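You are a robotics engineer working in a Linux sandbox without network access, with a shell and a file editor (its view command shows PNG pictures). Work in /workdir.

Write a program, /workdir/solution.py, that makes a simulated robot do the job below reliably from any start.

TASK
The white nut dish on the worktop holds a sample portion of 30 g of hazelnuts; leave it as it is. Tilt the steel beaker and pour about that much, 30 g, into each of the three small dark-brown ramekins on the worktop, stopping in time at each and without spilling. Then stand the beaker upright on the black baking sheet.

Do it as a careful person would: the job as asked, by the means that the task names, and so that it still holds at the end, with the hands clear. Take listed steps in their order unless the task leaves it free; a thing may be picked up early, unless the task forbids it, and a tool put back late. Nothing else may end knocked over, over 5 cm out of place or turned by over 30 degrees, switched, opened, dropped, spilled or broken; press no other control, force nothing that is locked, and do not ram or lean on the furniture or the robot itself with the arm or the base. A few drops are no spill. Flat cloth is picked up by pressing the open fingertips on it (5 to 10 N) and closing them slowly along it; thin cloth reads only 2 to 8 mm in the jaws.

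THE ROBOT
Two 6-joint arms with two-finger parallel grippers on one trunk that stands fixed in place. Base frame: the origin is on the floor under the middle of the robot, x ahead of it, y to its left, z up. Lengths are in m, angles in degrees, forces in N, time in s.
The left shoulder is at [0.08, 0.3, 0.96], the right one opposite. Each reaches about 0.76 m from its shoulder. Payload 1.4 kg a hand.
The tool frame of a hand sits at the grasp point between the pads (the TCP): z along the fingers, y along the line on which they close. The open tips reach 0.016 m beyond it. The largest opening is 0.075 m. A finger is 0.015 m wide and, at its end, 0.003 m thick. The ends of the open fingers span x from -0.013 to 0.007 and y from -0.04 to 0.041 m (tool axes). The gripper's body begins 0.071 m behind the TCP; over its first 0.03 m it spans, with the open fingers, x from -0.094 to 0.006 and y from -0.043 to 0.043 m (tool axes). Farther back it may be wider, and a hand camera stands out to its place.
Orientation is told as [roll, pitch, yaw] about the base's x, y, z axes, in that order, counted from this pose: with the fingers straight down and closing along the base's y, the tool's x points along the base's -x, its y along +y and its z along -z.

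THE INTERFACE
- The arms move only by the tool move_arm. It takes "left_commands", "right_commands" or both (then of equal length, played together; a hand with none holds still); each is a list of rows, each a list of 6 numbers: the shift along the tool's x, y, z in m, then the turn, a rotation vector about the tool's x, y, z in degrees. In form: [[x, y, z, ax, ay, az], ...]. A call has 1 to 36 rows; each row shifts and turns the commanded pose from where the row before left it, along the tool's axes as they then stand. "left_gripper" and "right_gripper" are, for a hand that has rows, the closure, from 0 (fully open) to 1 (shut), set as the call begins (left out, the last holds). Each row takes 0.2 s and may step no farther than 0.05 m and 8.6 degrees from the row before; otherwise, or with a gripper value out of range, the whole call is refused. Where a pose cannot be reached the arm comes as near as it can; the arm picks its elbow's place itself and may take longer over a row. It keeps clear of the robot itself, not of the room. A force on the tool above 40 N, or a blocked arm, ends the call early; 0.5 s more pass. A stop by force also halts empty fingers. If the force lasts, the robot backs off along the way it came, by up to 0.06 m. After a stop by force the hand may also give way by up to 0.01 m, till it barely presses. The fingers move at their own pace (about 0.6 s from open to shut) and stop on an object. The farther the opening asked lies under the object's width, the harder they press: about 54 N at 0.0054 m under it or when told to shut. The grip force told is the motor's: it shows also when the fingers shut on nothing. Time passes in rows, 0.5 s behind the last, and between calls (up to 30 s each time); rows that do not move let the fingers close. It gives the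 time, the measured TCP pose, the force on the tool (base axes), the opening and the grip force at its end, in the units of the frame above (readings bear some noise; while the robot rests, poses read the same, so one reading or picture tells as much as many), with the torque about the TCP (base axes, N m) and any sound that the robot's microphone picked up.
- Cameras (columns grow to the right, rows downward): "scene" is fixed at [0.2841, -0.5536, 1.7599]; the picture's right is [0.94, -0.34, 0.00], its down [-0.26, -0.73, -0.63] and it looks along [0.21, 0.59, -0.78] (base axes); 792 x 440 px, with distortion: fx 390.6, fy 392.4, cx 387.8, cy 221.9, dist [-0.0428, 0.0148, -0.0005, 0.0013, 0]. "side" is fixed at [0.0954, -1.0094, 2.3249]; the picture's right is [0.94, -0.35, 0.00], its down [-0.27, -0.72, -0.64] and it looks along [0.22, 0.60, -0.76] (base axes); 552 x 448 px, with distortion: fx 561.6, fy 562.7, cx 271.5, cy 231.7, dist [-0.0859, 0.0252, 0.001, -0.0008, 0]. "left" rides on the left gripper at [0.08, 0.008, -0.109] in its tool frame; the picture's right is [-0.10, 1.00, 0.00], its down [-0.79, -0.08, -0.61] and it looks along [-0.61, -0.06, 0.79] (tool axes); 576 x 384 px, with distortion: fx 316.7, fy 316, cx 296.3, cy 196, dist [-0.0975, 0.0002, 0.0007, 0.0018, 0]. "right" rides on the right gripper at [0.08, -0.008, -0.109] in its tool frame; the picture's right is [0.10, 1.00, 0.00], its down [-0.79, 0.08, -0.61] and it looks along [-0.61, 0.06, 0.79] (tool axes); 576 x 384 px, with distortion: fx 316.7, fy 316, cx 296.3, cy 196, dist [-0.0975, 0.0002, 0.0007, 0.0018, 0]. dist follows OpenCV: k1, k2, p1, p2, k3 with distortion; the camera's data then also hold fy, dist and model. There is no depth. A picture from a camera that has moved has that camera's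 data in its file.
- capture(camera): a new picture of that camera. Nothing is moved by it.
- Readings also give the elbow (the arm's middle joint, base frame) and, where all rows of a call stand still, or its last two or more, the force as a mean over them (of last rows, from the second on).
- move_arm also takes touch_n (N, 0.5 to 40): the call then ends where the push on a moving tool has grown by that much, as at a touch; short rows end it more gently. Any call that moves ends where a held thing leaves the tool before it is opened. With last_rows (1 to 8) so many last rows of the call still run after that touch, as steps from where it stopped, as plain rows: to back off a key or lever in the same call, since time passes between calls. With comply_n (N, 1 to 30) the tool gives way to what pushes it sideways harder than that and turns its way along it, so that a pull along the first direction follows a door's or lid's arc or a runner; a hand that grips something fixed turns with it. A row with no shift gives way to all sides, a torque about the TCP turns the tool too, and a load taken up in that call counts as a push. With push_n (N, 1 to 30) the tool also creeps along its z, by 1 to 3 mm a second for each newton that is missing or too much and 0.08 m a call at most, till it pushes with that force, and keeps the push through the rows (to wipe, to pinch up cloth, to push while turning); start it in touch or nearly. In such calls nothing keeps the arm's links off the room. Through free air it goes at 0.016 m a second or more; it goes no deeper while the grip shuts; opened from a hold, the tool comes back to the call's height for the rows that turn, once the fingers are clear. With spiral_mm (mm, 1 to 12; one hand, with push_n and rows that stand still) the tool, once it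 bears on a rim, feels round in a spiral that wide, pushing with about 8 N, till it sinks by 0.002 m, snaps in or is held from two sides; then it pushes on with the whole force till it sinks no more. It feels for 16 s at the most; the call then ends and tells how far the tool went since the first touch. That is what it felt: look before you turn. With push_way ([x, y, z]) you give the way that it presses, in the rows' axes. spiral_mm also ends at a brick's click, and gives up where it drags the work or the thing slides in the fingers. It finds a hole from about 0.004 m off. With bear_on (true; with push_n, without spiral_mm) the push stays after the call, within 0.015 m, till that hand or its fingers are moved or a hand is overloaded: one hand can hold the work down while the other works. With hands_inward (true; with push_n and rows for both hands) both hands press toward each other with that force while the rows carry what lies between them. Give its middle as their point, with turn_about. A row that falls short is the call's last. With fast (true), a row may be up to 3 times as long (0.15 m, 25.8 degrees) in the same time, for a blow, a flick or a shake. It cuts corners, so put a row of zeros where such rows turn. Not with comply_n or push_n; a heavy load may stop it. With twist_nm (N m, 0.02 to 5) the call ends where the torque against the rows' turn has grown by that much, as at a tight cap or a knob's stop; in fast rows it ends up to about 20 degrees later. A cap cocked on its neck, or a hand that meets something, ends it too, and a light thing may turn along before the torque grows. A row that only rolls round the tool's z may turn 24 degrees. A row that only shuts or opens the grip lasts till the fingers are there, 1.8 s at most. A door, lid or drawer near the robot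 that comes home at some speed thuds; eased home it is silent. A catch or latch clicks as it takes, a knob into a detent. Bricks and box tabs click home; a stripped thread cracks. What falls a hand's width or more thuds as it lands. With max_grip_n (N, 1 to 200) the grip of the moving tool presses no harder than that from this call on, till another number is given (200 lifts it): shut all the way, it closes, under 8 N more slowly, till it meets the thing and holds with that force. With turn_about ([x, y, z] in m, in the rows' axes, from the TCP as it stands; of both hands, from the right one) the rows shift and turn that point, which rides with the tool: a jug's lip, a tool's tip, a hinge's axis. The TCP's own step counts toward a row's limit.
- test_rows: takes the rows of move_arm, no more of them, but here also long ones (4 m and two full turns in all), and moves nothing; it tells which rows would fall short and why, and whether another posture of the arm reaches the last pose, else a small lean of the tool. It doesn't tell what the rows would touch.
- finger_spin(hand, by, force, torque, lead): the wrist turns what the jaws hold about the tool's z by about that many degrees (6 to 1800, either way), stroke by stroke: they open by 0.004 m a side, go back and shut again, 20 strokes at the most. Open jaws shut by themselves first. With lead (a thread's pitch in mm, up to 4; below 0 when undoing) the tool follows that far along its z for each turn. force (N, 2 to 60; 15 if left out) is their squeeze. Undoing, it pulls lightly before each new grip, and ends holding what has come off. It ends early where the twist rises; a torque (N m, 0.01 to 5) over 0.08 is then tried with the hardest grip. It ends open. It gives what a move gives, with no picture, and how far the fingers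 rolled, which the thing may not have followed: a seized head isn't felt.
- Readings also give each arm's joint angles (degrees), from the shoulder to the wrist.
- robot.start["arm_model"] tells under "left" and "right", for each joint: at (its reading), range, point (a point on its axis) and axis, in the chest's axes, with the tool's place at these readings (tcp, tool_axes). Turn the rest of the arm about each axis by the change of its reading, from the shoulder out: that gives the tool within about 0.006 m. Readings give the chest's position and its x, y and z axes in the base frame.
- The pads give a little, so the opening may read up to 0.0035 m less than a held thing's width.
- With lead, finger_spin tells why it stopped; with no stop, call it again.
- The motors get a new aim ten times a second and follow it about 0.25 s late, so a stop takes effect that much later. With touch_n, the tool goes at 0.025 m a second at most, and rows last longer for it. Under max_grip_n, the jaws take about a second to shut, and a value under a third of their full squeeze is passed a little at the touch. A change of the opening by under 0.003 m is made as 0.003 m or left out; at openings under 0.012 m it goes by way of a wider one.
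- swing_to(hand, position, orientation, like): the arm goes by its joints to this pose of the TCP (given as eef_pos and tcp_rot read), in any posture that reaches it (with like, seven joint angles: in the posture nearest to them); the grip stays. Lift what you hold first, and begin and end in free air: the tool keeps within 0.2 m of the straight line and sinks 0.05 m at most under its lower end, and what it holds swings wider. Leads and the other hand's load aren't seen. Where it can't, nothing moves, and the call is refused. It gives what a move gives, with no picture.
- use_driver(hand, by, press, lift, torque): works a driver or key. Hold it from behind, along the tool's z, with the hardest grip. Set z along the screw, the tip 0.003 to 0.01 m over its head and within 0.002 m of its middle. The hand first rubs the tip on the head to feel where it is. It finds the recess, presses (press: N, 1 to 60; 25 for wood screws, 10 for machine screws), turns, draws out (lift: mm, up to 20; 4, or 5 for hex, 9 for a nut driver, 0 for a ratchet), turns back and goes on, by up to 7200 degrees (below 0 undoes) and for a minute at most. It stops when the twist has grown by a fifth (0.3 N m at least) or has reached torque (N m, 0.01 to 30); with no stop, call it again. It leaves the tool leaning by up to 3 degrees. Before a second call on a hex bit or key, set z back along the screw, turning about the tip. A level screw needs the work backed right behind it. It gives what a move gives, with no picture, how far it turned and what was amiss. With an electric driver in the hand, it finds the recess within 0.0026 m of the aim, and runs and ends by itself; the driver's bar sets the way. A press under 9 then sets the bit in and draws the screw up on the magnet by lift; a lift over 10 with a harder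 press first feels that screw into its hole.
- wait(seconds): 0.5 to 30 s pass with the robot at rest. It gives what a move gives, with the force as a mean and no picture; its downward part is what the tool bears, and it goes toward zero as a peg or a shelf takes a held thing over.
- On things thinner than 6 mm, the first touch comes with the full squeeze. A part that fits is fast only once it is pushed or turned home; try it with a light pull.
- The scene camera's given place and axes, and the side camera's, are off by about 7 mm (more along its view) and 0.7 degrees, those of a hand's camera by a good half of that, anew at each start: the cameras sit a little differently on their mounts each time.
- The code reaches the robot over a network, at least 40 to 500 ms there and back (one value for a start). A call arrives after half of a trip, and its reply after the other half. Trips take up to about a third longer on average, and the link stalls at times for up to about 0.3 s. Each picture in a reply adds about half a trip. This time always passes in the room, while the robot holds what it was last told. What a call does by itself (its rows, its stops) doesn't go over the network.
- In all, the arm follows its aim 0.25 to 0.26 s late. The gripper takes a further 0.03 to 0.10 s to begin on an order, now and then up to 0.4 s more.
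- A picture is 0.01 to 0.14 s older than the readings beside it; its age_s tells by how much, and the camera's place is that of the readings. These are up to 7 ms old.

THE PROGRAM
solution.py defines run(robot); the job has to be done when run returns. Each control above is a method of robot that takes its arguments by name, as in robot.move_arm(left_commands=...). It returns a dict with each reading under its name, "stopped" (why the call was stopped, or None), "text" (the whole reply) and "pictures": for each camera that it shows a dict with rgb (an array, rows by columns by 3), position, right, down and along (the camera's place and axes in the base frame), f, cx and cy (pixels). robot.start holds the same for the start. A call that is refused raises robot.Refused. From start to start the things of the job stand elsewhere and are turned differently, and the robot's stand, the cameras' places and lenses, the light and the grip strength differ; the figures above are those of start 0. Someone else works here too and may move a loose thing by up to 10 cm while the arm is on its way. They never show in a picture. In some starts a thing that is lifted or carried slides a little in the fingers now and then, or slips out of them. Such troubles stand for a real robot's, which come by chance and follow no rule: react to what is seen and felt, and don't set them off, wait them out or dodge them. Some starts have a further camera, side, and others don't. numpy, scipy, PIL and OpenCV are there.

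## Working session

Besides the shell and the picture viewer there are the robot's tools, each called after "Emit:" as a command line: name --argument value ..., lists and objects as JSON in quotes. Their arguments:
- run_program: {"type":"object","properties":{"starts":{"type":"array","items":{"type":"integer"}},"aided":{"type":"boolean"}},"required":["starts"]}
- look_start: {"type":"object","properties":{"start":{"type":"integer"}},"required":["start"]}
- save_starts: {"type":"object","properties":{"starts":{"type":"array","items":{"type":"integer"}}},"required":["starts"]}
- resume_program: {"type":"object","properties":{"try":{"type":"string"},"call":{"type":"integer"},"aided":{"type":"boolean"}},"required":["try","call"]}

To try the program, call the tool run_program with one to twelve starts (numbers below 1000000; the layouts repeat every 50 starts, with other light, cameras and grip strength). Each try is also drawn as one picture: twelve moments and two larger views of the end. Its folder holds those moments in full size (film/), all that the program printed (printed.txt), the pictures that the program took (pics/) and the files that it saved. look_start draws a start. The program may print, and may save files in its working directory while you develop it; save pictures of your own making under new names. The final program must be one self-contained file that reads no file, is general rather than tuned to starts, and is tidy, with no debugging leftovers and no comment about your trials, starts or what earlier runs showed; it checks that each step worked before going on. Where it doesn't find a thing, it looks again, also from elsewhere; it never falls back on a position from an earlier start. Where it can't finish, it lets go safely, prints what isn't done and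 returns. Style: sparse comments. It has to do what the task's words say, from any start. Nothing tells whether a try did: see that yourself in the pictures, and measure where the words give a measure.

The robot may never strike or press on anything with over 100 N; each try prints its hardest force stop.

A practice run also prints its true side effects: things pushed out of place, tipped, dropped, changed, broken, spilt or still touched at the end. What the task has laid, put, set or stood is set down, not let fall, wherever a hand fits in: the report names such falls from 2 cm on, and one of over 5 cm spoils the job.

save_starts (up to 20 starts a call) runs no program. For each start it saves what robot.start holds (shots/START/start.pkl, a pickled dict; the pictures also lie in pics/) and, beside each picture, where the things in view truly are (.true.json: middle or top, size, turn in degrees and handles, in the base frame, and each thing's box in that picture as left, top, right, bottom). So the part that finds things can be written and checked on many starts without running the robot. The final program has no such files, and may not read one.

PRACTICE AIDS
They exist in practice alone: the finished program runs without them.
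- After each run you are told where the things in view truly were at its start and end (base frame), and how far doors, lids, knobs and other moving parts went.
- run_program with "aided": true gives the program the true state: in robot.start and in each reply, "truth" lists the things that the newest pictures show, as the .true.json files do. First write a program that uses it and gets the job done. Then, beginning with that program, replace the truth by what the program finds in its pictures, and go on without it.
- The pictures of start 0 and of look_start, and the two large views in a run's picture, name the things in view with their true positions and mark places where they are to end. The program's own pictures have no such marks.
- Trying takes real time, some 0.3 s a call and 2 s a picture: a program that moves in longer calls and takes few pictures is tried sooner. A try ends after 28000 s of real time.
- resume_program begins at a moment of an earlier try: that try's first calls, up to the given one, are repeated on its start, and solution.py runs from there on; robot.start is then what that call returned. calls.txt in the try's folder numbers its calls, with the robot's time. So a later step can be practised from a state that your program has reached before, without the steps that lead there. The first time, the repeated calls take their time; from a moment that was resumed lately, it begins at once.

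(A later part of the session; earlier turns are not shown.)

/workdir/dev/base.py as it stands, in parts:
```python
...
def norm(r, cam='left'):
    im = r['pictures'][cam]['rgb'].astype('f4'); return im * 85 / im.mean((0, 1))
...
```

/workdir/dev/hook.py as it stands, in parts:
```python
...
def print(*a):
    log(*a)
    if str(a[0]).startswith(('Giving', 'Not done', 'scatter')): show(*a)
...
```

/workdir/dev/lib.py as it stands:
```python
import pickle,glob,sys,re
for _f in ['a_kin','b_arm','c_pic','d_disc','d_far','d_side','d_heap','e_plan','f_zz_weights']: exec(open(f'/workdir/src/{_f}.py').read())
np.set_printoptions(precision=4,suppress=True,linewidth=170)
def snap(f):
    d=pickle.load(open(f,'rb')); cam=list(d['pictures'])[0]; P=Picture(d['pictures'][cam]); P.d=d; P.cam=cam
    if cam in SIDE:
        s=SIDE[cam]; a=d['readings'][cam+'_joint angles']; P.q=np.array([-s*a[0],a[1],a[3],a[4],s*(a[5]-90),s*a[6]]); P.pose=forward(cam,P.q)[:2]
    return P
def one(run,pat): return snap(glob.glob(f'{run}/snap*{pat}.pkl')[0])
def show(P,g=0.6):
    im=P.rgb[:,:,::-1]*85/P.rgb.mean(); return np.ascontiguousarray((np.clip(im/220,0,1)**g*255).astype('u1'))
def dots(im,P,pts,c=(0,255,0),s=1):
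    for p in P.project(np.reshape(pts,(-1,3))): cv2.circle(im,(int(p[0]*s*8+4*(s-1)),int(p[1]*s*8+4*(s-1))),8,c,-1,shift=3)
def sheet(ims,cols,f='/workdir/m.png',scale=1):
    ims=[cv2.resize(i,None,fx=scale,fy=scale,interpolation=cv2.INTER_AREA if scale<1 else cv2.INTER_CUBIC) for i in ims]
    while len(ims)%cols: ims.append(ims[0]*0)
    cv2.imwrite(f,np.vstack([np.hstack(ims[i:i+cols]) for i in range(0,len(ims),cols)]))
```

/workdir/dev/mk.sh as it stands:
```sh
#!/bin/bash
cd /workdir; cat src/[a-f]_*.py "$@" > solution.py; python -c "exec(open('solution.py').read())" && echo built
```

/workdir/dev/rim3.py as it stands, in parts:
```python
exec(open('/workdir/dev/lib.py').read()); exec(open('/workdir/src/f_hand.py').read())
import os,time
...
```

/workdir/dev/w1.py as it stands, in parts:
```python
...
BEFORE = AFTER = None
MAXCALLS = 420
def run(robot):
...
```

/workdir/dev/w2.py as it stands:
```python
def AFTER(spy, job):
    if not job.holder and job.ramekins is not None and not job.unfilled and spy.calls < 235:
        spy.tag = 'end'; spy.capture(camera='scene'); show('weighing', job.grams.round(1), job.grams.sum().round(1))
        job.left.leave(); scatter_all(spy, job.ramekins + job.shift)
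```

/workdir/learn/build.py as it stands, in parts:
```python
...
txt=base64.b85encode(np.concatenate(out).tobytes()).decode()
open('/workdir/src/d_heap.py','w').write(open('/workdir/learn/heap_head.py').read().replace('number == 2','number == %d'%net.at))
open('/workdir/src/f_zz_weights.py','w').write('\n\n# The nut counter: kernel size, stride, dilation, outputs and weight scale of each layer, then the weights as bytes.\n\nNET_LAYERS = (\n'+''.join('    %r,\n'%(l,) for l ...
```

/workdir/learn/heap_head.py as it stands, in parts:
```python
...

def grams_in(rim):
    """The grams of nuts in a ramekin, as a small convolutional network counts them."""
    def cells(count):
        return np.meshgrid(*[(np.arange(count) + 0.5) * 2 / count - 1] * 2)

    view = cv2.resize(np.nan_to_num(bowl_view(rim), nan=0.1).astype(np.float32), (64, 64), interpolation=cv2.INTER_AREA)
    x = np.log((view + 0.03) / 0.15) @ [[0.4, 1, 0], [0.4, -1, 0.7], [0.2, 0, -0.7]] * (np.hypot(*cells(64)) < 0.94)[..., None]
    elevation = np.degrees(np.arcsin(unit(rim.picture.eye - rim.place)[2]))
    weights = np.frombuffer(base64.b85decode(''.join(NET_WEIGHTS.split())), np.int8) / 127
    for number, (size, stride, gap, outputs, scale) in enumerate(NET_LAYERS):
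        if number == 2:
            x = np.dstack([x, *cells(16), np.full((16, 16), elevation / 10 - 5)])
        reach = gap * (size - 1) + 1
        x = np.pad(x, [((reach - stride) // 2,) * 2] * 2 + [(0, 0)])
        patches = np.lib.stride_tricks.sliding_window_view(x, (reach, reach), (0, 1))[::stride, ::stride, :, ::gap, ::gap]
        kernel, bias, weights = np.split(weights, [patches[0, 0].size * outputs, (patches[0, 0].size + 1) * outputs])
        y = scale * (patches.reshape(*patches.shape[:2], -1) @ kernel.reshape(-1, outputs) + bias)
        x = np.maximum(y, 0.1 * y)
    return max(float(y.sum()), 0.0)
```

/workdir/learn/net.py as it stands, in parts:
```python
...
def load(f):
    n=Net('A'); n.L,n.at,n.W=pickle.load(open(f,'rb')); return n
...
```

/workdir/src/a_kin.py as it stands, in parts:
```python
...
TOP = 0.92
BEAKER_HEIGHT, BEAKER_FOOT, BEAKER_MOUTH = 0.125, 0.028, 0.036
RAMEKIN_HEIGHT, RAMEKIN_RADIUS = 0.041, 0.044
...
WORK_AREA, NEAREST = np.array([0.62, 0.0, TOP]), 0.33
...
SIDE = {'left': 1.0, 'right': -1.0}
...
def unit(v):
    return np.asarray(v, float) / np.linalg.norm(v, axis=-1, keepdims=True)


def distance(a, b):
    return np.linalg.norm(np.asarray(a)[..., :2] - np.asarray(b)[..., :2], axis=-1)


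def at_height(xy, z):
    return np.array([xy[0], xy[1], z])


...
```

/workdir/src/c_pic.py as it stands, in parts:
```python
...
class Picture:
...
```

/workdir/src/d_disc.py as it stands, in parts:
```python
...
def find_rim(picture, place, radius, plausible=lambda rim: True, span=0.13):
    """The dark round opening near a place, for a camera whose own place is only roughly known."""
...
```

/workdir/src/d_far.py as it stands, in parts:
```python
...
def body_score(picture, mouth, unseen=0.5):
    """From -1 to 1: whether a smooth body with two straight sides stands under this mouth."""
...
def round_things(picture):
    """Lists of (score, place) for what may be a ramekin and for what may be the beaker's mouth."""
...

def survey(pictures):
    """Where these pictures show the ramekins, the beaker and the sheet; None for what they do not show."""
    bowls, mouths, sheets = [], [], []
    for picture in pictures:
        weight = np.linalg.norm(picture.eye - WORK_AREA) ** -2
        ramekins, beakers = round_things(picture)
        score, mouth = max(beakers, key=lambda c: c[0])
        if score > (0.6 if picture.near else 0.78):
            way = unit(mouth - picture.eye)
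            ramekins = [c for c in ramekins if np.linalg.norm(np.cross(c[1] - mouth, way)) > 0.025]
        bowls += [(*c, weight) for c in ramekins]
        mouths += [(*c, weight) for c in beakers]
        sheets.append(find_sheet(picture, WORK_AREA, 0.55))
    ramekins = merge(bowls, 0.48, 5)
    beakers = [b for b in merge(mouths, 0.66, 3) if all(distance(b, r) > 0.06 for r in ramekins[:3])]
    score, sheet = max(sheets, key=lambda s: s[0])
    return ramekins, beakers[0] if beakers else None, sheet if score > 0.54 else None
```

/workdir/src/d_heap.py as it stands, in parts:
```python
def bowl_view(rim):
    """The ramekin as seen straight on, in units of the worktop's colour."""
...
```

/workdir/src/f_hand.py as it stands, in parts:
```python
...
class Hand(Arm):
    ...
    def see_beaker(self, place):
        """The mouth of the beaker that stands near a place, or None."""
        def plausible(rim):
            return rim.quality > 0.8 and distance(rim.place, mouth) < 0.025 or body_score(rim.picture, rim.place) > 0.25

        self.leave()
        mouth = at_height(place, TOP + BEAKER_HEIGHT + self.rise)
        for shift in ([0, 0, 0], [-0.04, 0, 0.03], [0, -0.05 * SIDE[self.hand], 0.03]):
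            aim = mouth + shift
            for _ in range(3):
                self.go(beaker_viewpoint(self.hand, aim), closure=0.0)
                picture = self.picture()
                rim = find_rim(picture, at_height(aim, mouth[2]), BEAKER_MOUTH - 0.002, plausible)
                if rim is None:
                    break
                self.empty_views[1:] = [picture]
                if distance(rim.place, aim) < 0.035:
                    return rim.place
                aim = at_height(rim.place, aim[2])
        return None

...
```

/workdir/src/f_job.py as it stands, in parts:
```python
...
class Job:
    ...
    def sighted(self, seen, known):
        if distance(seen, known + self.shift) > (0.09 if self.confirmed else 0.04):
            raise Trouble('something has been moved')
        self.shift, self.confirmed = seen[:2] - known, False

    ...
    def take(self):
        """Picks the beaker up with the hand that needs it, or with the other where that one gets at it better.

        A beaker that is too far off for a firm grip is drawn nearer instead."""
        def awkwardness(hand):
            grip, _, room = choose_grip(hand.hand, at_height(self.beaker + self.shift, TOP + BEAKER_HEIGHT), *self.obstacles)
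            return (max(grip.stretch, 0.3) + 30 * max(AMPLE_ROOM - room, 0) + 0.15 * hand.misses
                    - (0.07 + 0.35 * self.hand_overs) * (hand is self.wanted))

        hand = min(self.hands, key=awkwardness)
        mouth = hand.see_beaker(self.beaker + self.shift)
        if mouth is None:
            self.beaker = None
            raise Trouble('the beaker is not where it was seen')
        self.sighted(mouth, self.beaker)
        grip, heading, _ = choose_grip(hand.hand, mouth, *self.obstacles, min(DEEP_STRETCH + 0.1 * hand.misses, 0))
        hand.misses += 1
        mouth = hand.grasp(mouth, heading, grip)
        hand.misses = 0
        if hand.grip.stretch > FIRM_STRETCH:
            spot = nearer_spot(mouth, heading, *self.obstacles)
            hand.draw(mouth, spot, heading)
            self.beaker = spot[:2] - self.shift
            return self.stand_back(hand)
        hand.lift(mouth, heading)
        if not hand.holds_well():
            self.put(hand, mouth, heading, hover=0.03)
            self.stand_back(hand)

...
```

View /workdir/runs/038_start40/film.png

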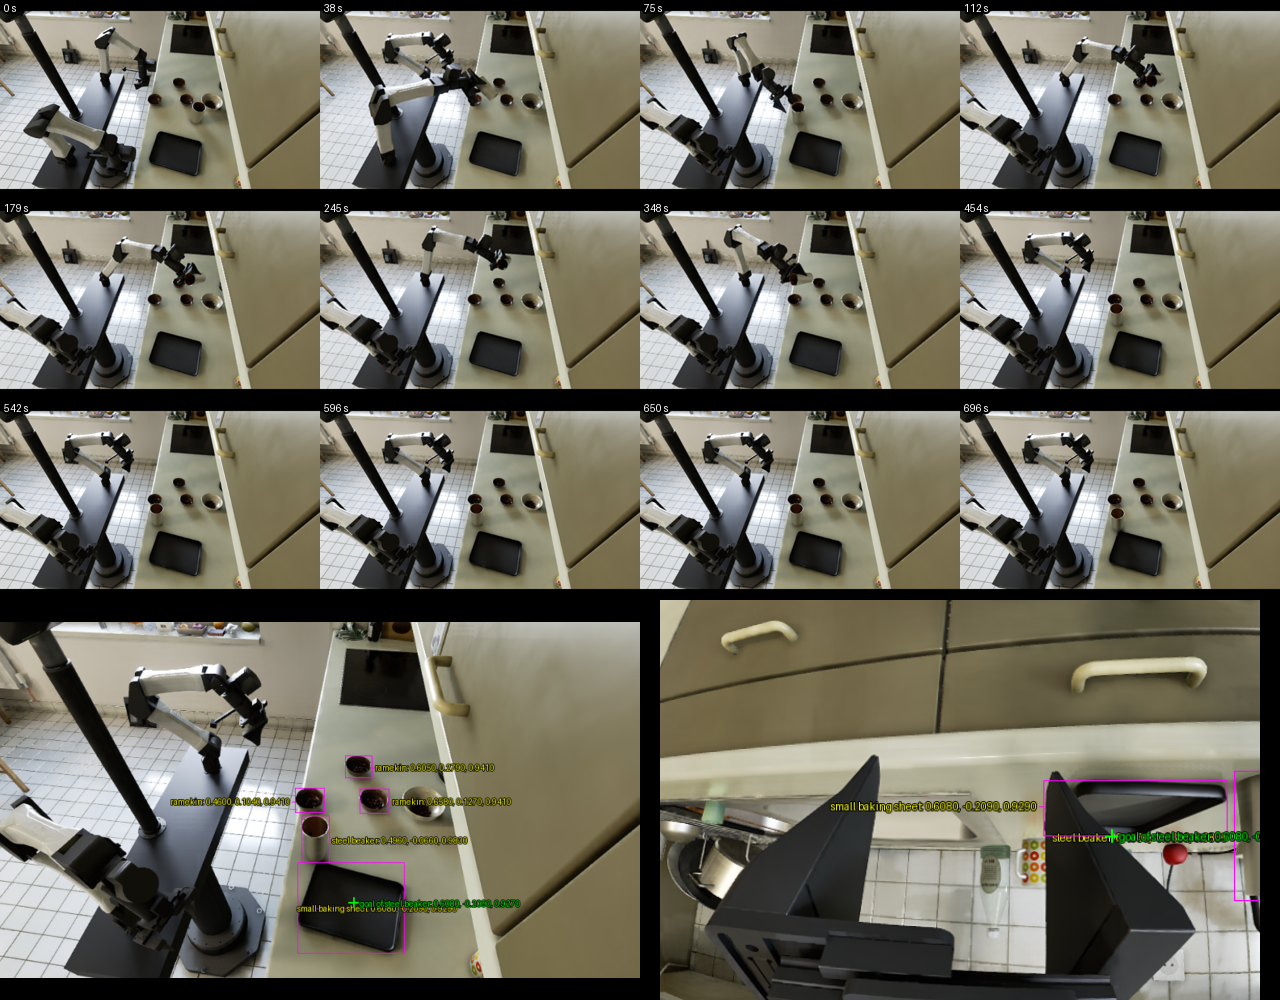

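```bash
cd /workdir; cat >> dev/lib.py <<'EOF'
def pic(run,name):
    import json; d=json.load(open(f'/workdir/runs/{run}/pics/{name}.json')); d['rgb']=cv2.imread(f'/workdir/runs/{run}/pics/{name}.png')[...,::-1]; return Picture(d)
EOF
python - <<'EOF'
exec(open('/workdir/dev/lib.py').read())
R='038_start40'
for n in (3,43,129,221,230,245,258,271,280,343,370):
    P=[pic(R,'%03d_scene'%n),pic(R,'%03d_side'%(n+1))]; r,b,s=survey(P); print(n,np.round(r,3).tolist(),b,s.middle,[[(round(float(c[0]),2),c[1][:2].round(2).tolist()) for c in sorted(round_things(p)[1],key=lambda c:-c[0])[:2]] for p in P])
ims=[cv2.resize(show(pic(R,n)),(576,384)) for n in '218_left 221_scene 222_side 225_right 227_right 234_right 236_right 239_right 249_right 252_right 275_left 277_left'.split()]
sheet(ims,4,scale=.75)
EOF
```

```text
3 [[0.459, 0.11], [0.604, 0.284], [0.656, 0.131]] [0.7094 0.0056] [ 0.615 -0.2  ] [[(0.92, [0.71, 0.0]), (0.53, [0.59, 0.19])], [(0.85, [0.71, 0.01]), (0.5, [0.73, 0.19])]]
43 [[0.604, 0.284], [0.46, 0.11], [0.656, 0.131]] [ 0.4941 -0.0239] [ 0.605 -0.21 ] [[(0.87, [0.49, -0.03]), (0.55, [0.59, 0.19])], [(0.77, [0.5, -0.02]), (0.51, [0.73, 0.19])]]
129 [[0.459, 0.11], [0.604, 0.284], [0.656, 0.131]] [ 0.4836 -0.0217] [ 0.605 -0.21 ] [[(0.6, [0.48, -0.04]), (0.54, [0.46, 0.03])], [(0.74, [0.49, -0.03]), (0.5, [0.43, 0.16])]]
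221 [[0.459, 0.11], [0.604, 0.284], [0.656, 0.131]] [ 0.4779 -0.0038] [ 0.605 -0.21 ] [[(0.78, [0.46, 0.03]), (0.6, [0.48, -0.04])], [(0.79, [0.49, -0.02]), (0.5, [0.43, 0.16])]]
230 [[0.604, 0.284], [0.656, 0.131], [0.464, 0.116]] [0.4756 0.0059] [ 0.605 -0.21 ] [[(0.78, [0.46, 0.03]), (0.59, [0.48, -0.04])], [(0.75, [0.49, -0.02]), (0.52, [0.43, 0.16])]]
245 [[0.459, 0.11], [0.604, 0.284], [0.656, 0.131]] [ 0.4776 -0.0032] [ 0.605 -0.21 ] [[(0.77, [0.46, 0.03]), (0.58, [0.48, -0.04])], [(0.77, [0.49, -0.02]), (0.52, [0.43, 0.16])]]
258 [[0.459, 0.11], [0.604, 0.284], [0.656, 0.131]] [ 0.4778 -0.0038] [ 0.605 -0.21 ] [[(0.76, [0.46, 0.03]), (0.59, [0.48, -0.04])], [(0.77, [0.49, -0.02]), (0.51, [0.43, 0.16])]]
271 [[0.459, 0.11], [0.604, 0.284], [0.656, 0.131]] [0.4765 0.0041] [ 0.605 -0.21 ] [[(0.78, [0.46, 0.03]), (0.59, [0.48, -0.04])], [(0.77, [0.49, -0.02]), (0.53, [0.43, 0.16])]]
280 [[0.459, 0.11], [0.604, 0.284], [0.656, 0.131]] [0.4762 0.0046] [ 0.605 -0.21 ] [[(0.78, [0.46, 0.03]), (0.57, [0.48, -0.04])], [(0.76, [0.49, -0.02]), (0.53, [0.43, 0.16])]]
343 [[0.459, 0.11], [0.604, 0.284], [0.656, 0.131]] [ 0.4783 -0.0053] [ 0.605 -0.21 ] [[(0.75, [0.46, 0.03]), (0.61, [0.48, -0.04])], [(0.77, [0.49, -0.02]), (0.52, [0.43, 0.16])]]
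370 [[0.459, 0.11], [0.604, 0.284], [0.656, 0.131]] [ 0.4943 -0.0645] [ 0.605 -0.21 ] [[(0.75, [0.49, -0.07]), (0.55, [0.59, 0.19])], [(0.67, [0.5, -0.05]), (0.53, [0.43, 0.16])]]
```

View /workdir/m.png

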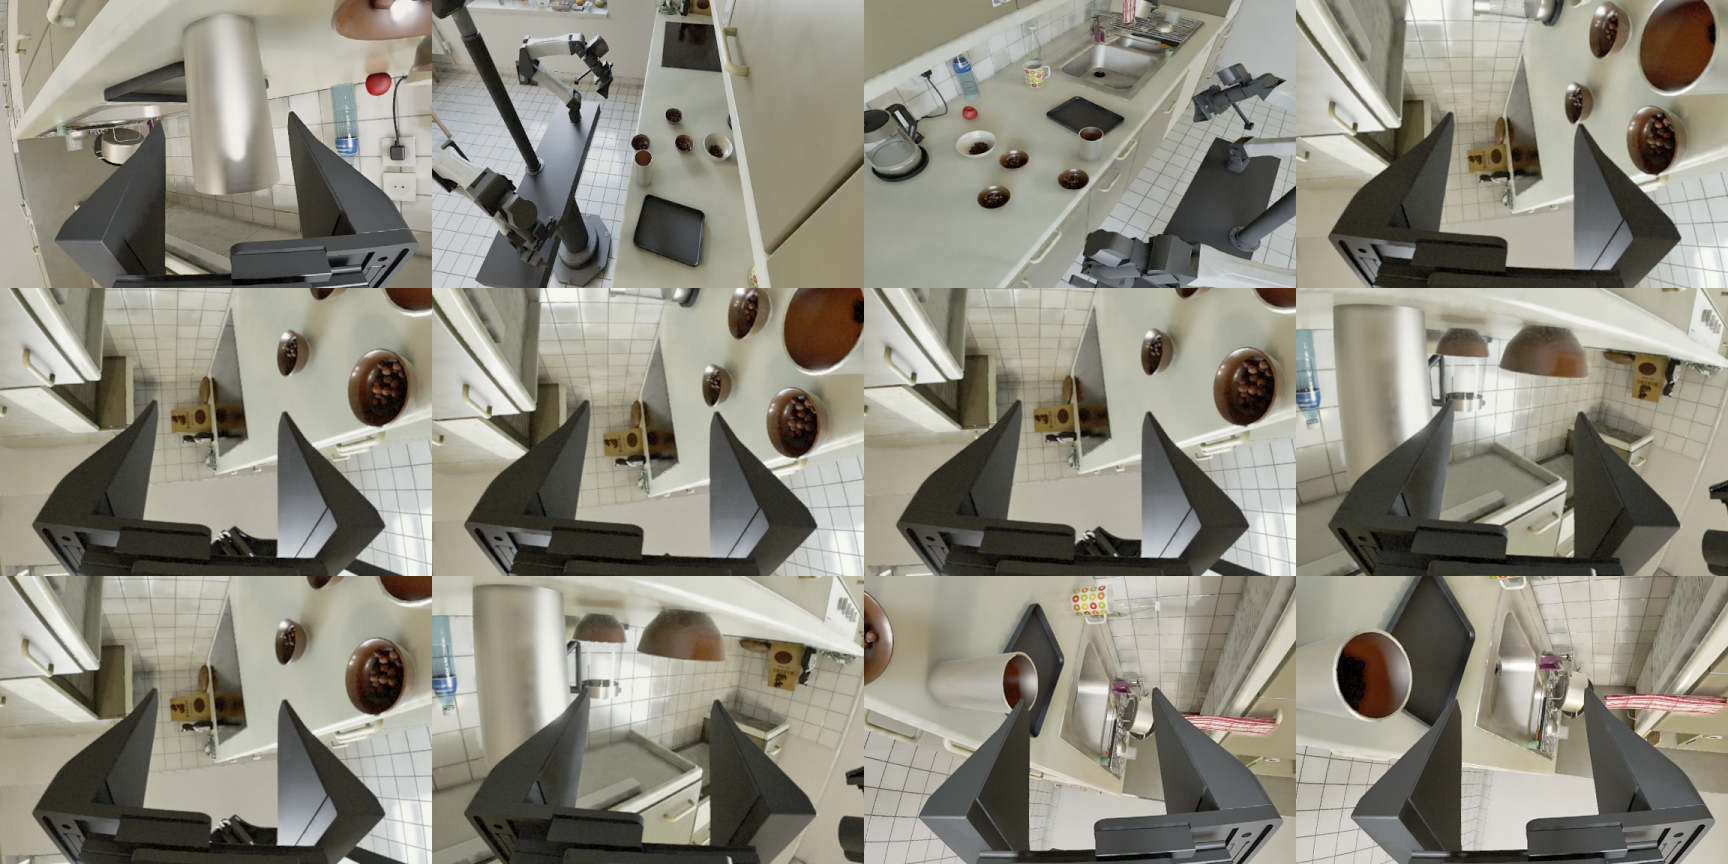

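```bash
cd /workdir; cat > dev/disc1.py <<'EOF'
import os; os.environ['OPENBLAS_NUM_THREADS']='1'
exec(open('/workdir/dev/lib.py').read()); cv2.setNumThreads(1)
g=np.random.default_rng(0); out=[]; part=sys.argv[1]
fs=sorted(glob.glob('runs/03[0-7]*/snap*_beaker.pkl')) if part=='b' else [f for f in sorted(glob.glob('runs/03[3-7]*/snap*_[012]_*.pkl')) if 'first' in f or g.random()<.04]
for f in fs:
    P=snap(f); e=np.array(P.d['extra'])
    if part=='b': r=find_rim(P,e,BEAKER_MOUTH-.002,lambda r:r.quality>.8 and distance(r.place,e)<.025 or body_score(P,r.place)>.25,span=.08)
    else: r=find_rim(P,e,RAMEKIN_RADIUS,span=.05)
    if r is not None: out.append((f,cv2.resize(bowl_view(r).astype('f4'),(59,59),interpolation=cv2.INTER_AREA),r.quality))
pickle.dump(out,open('dev/disc_%s.pkl'%part,'wb')); print(len(fs),len(out))
EOF
python dev/disc1.py b & python dev/disc1.py r; wait; python - <<'EOF'
import pickle,numpy as np,cv2
B,R=[pickle.load(open('/workdir/dev/disc_%s.pkl'%k,'rb')) for k in 'br']; g=np.random.default_rng(0)
rows=[np.hstack([np.clip(np.nan_to_num(L[i][1])[...,::-1],0,1)**.6*255 for i in g.choice(len(L),26)]) for L in (B,B,B,B,R,R,R)]
cv2.imwrite('/workdir/m.png',np.vstack(rows).astype('u1'))
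EOF
```

```text
380 357
330 237
```

View /workdir/m.png

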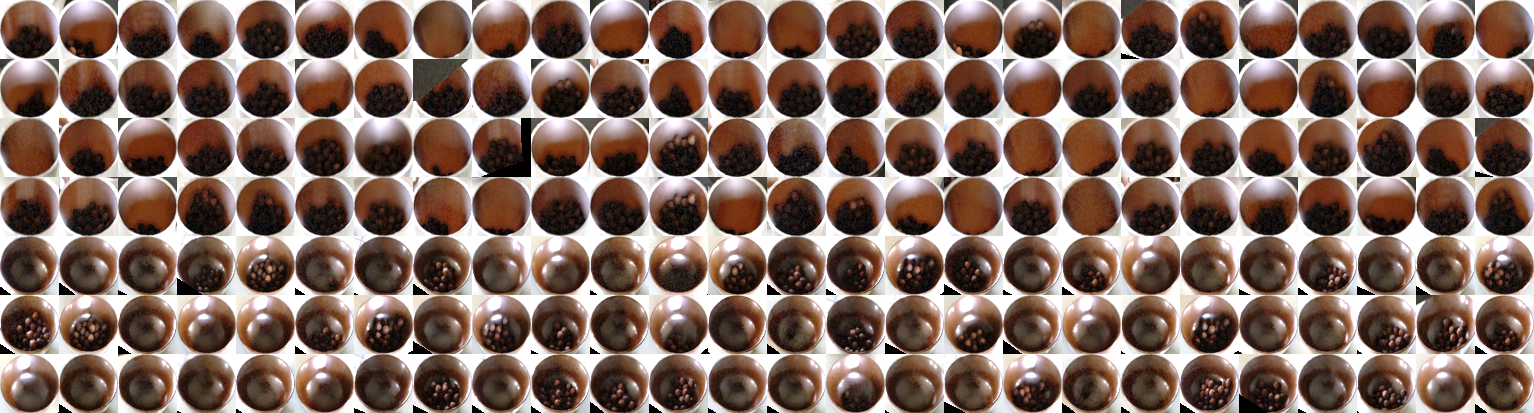

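```bash
cd /workdir; python - <<'EOF'
exec(open('/workdir/dev/lib.py').read())
B,R=[pickle.load(open('/workdir/dev/disc_%s.pkl'%k,'rb')) for k in 'br']
X=[]
for n in ('225_right','227_right','234_right','236_right','249_right'):
    P=pic('038_start40',n); r=find_rim(P,np.array([.478,0.02,TOP+.125]),.034,lambda r:r.place[1]>.0)
    if r: X.append((n,cv2.resize(bowl_view(r).astype('f4'),(59,59),interpolation=cv2.INTER_AREA),r.quality)); print(n,r.place,r.quality)
u,v=np.meshgrid(*[np.linspace(-1,1,59)]*2)
def feats(I):
    I=np.nan_to_num(I,nan=.1); o=[]
    for k in (7,11):
      for top in (.3,-.2):
        b=np.ascontiguousarray(I[...,2]); t=cv2.morphologyEx(b,cv2.MORPH_TOPHAT,np.ones((k,k),'u1')); m=(np.hypot(u,v)<.78)&(v<top); o+= [t[m].max(),np.sort(t[m])[-10:].mean()]
    return o
FB,FR,FX=[np.array([feats(x[1]) for x in L]) for L in (B,R,X)]
np.set_printoptions(precision=3)
print(np.percentile(FB,[50,90,97,99,100],0)); print(np.percentile(FR,[0,1,3,10,50],0)); print(FX)
o=np.argsort(-FB[:,5])[:20]; p=np.argsort(FR[:,5])[:20]
rows=[np.hstack([np.clip(np.nan_to_num(L[i][1])[...,::-1],0,1)**.6*255 for i in q]) for L,q in ((B,o),(R,p))]
cv2.imwrite('/workdir/m.png',cv2.resize(np.vstack(rows).astype('u1'),None,fx=1.4,fy=1.4)); print(FB[o,5],FR[p,5]); print([B[i][0][5:] for i in o[:5]])
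EOF
```

```text
225_right [0.4527 0.0355 0.993 ] 0.8194444444444444
227_right [0.4513 0.0429 0.996 ] 0.9027777777777778
236_right [0.4519 0.0429 0.9968] 0.8888888888888888
249_right [0.4532 0.0504 0.9855] 0.8055555555555556
[[0.058 0.048 0.053 0.044 0.067 0.056 0.062 0.053]
 [0.092 0.079 0.084 0.07  0.137 0.116 0.137 0.116]
 [0.134 0.105 0.13  0.101 0.189 0.162 0.189 0.162]
 [0.271 0.247 0.271 0.247 0.311 0.268 0.311 0.268]
 [0.433 0.317 0.433 0.317 0.44  0.333 0.44  0.333]]
[[0.427 0.229 0.028 0.025 0.456 0.33  0.041 0.035]
 [0.525 0.342 0.035 0.028 0.553 0.42  0.045 0.04 ]
 [0.618 0.421 0.042 0.032 0.714 0.5   0.055 0.043]
 [0.787 0.537 0.059 0.044 0.893 0.614 0.072 0.058]
 [1.352 0.848 0.211 0.148 1.516 1.007 0.281 0.194]]
[[0.938 0.659 0.146 0.086 1.017 0.734 0.206 0.127]
 [0.948 0.664 0.868 0.442 0.974 0.688 0.894 0.47 ]
 [0.939 0.625 0.939 0.464 0.989 0.672 0.989 0.515]
 [0.996 0.677 0.996 0.535 1.067 0.743 1.067 0.61 ]]
[0.333 0.295 0.27  0.264 0.205 0.19  0.188 0.162 0.155 0.155 0.147 0.145 0.143 0.138 0.134 0.13  0.129 0.126 0.125 0.122] [0.33  0.348 0.372 0.418 0.423 0.424 0.425 0.433 0.437 0.489 0.494 0.503 0.511 0.52  0.522 0.534 0.541 0.544 0.55  0.551]
['034_start121/snap_037_left_beaker.pkl', '035_start69/snap_051_left_beaker.pkl', '031_start54/snap_027_right_beaker.pkl', '034_start86/snap_059_left_beaker.pkl', '037_start82/snap_003_left_beaker.pkl']
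```

View /workdir/m.png

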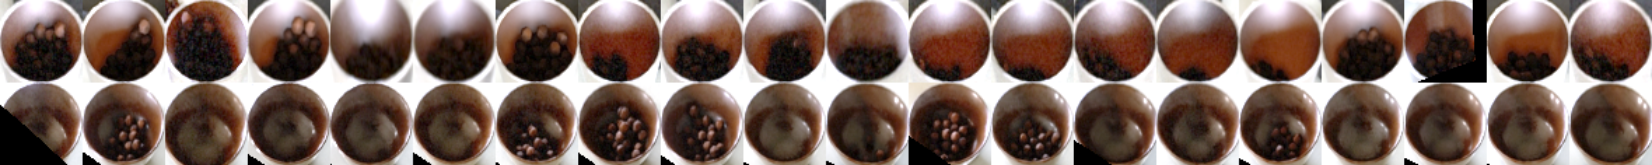

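```bash
cd /workdir; python - <<'EOF'
s=open('learn/heap_head.py').read()
s=s.replace('''def grams_in(rim):''','''def glints(rim):
    """Whether the inside of an opening shows a sharp highlight, as glaze does and the beaker's matt steel does not."""
    blue = cv2.resize(np.nan_to_num(bowl_view(rim)[..., 2], nan=0.1).astype(np.float32), (59, 59), interpolation=cv2.INTER_AREA)
    u, v = np.meshgrid(*[np.linspace(-1, 1, 59)] * 2)
    return cv2.morphologyEx(blue, cv2.MORPH_TOPHAT, np.ones((7, 7), np.uint8))[(np.hypot(u, v) < 0.78) & (v < 0.3)].max() > 0.5


def grams_in(rim):''')
open('learn/heap_head.py','w').write(s)
s=open('src/f_hand.py').read()
s=s.replace('''            return rim.quality > 0.8 and distance(rim.place, mouth) < 0.025 or body_score(rim.picture, rim.place) > 0.25
''','''            as_expected = rim.quality > 0.8 and distance(rim.place, mouth) < 0.025
            return (as_expected or body_score(rim.picture, rim.place) > 0.25) and not glints(rim)
''').replace("for shift in ([0, 0, 0], [-0.04, 0, 0.03], [0, -0.05 * SIDE[self.hand], 0.03]):","for shift in ([0, 0, 0], [0, 0.06 * SIDE[self.hand], 0.03], [-0.04, 0, 0.03], [0, -0.05 * SIDE[self.hand], 0.03]):")
open('src/f_hand.py','w').write(s)
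s=open('src/d_far.py').read()
old=s[s.index('def survey'):s.index('        bowls += ')]
new='''def in_line(picture, a, b):
    """Whether a picture shows these two places on top of each other."""
    return np.linalg.norm(np.cross(b - a, unit(a - picture.eye))) < 0.025


def survey(pictures, known_ramekins=()):
    """Where these pictures show the ramekins, the beaker and the sheet; None for what they do not show."""
    bowls, mouths, sheets = [], [], []
    rims = [at_height(place, TOP + RAMEKIN_HEIGHT) for place in known_ramekins]
    for picture in pictures:
        weight = np.linalg.norm(picture.eye - WORK_AREA) ** -2
        ramekins, beakers = round_things(picture)
        beakers = [c for c in beakers if not any(in_line(picture, c[1], rim) for rim in rims)]
        score, mouth = max(beakers, key=lambda c: c[0], default=(0, None))
        if score > (0.6 if picture.near else 0.78):
            ramekins = [c for c in ramekins if not in_line(picture, mouth, c[1])]
'''
s=s.replace(old,new); open('src/d_far.py','w').write(s)
s=open('src/f_job.py').read()
s=s.replace("survey(pictures)\n","survey(pictures, () if self.ramekins is None else self.ramekins)\n")
s=s.replace('''        if distance(seen, known + self.shift) > (0.09 if self.confirmed else 0.04):
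''','''        if distance(seen, known + self.shift) > 0.04 and not (self.confirmed and distance(seen, known) < 0.08):
''')
s=s.replace('''        self.sighted(mouth, self.beaker)
''','''        if self.confirmed and distance(mouth, self.beaker) > 0.06:  # the close look counts for more than the far one
            self.beaker = mouth[:2] - self.shift
        self.sighted(mouth, self.beaker)
''')
open('src/f_job.py','w').write(s)
EOF
python learn/build.py learn/c.pkl 0.907
cat > dev/far5.py <<'EOF'
import os; os.environ['OPENBLAS_NUM_THREADS']='1'
exec(open('/workdir/dev/lib.py').read()); cv2.setNumThreads(1)
out=[]
for run in sorted(glob.glob('runs/03[3457]*'))[int(sys.argv[1])::2]:
    fs=sorted(glob.glob(run+'/snap_*_s*_far.pkl')); G=[]
    for f in fs:
        if 'scene' in f: G.append([])
        G[-1].append(f)
    known=None
    for g in G[:8]:
        P=[snap(f) for f in g]; T=[t for p in P for t in p.d.get('truth') or []]
        if known is None: known=survey(P)[0][:3]; continue
        tb=[t['centre'] for t in T if 'beaker' in t['name']]
        if not tb or abs(tb[0][2]-.985)>.008: continue
        e=[None if b is None else round(1000*float(distance(b,tb[0]))) for b in (survey(P)[1],survey(P,known)[1])]; out.append(e)
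        if e[0]!=e[1] or e[0] is None or e[0]>30: print(g[0][5:],len(g),e,flush=True)
print(len(out))
EOF
python - <<'EOF'
exec(open('/workdir/dev/lib.py').read())
R='038_start40'; known=None
for n in (3,43,129,221,230,245,271,370):
    P=[pic(R,'%03d_scene'%n),pic(R,'%03d_side'%(n+1))]; r,b,s=survey(P,known or ()); known=known or r[:3]; print(n,np.round(r,3).tolist(),b,survey(P[:1],known)[1])
EOF
python dev/far5.py 0 & python dev/far5.py 1; wait
```

```text
3 [[0.459, 0.11], [0.604, 0.284], [0.656, 0.131]] [0.7094 0.0056] [0.707 0.002]
43 [[0.604, 0.284], [0.46, 0.11], [0.656, 0.131]] [ 0.4941 -0.0239] [ 0.491 -0.028]
129 [[0.459, 0.11], [0.604, 0.284], [0.656, 0.131]] [ 0.488 -0.033] None
221 [[0.459, 0.11], [0.604, 0.284], [0.656, 0.131]] [ 0.4886 -0.0291] None
230 [[0.459, 0.11], [0.604, 0.284], [0.656, 0.131]] [ 0.4883 -0.0295] None
245 [[0.459, 0.11], [0.604, 0.284], [0.656, 0.131]] [ 0.4886 -0.029 ] None
271 [[0.459, 0.11], [0.604, 0.284], [0.656, 0.131]] [ 0.4884 -0.0293] None
370 [[0.459, 0.11], [0.604, 0.284], [0.656, 0.131]] [ 0.4943 -0.0645] [ 0.491 -0.07 ]
034_start131/snap_067_scene_far.pkl 2 [6, 16]
60
63
```

```bash
cd /workdir; sed -i 's/MAXCALLS = 420/MAXCALLS = 520/' dev/w1.py; sed -i 's/spy.calls < 235/spy.calls < 270/' dev/w2.py; dev/mk.sh dev/hook.py dev/w1.py dev/w2.py dev/scatter.py; python -u dev/smoke.py 029_start33 60 | tail -3; cp -r src old/src_039
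```

```text
built
smoke: enough
```

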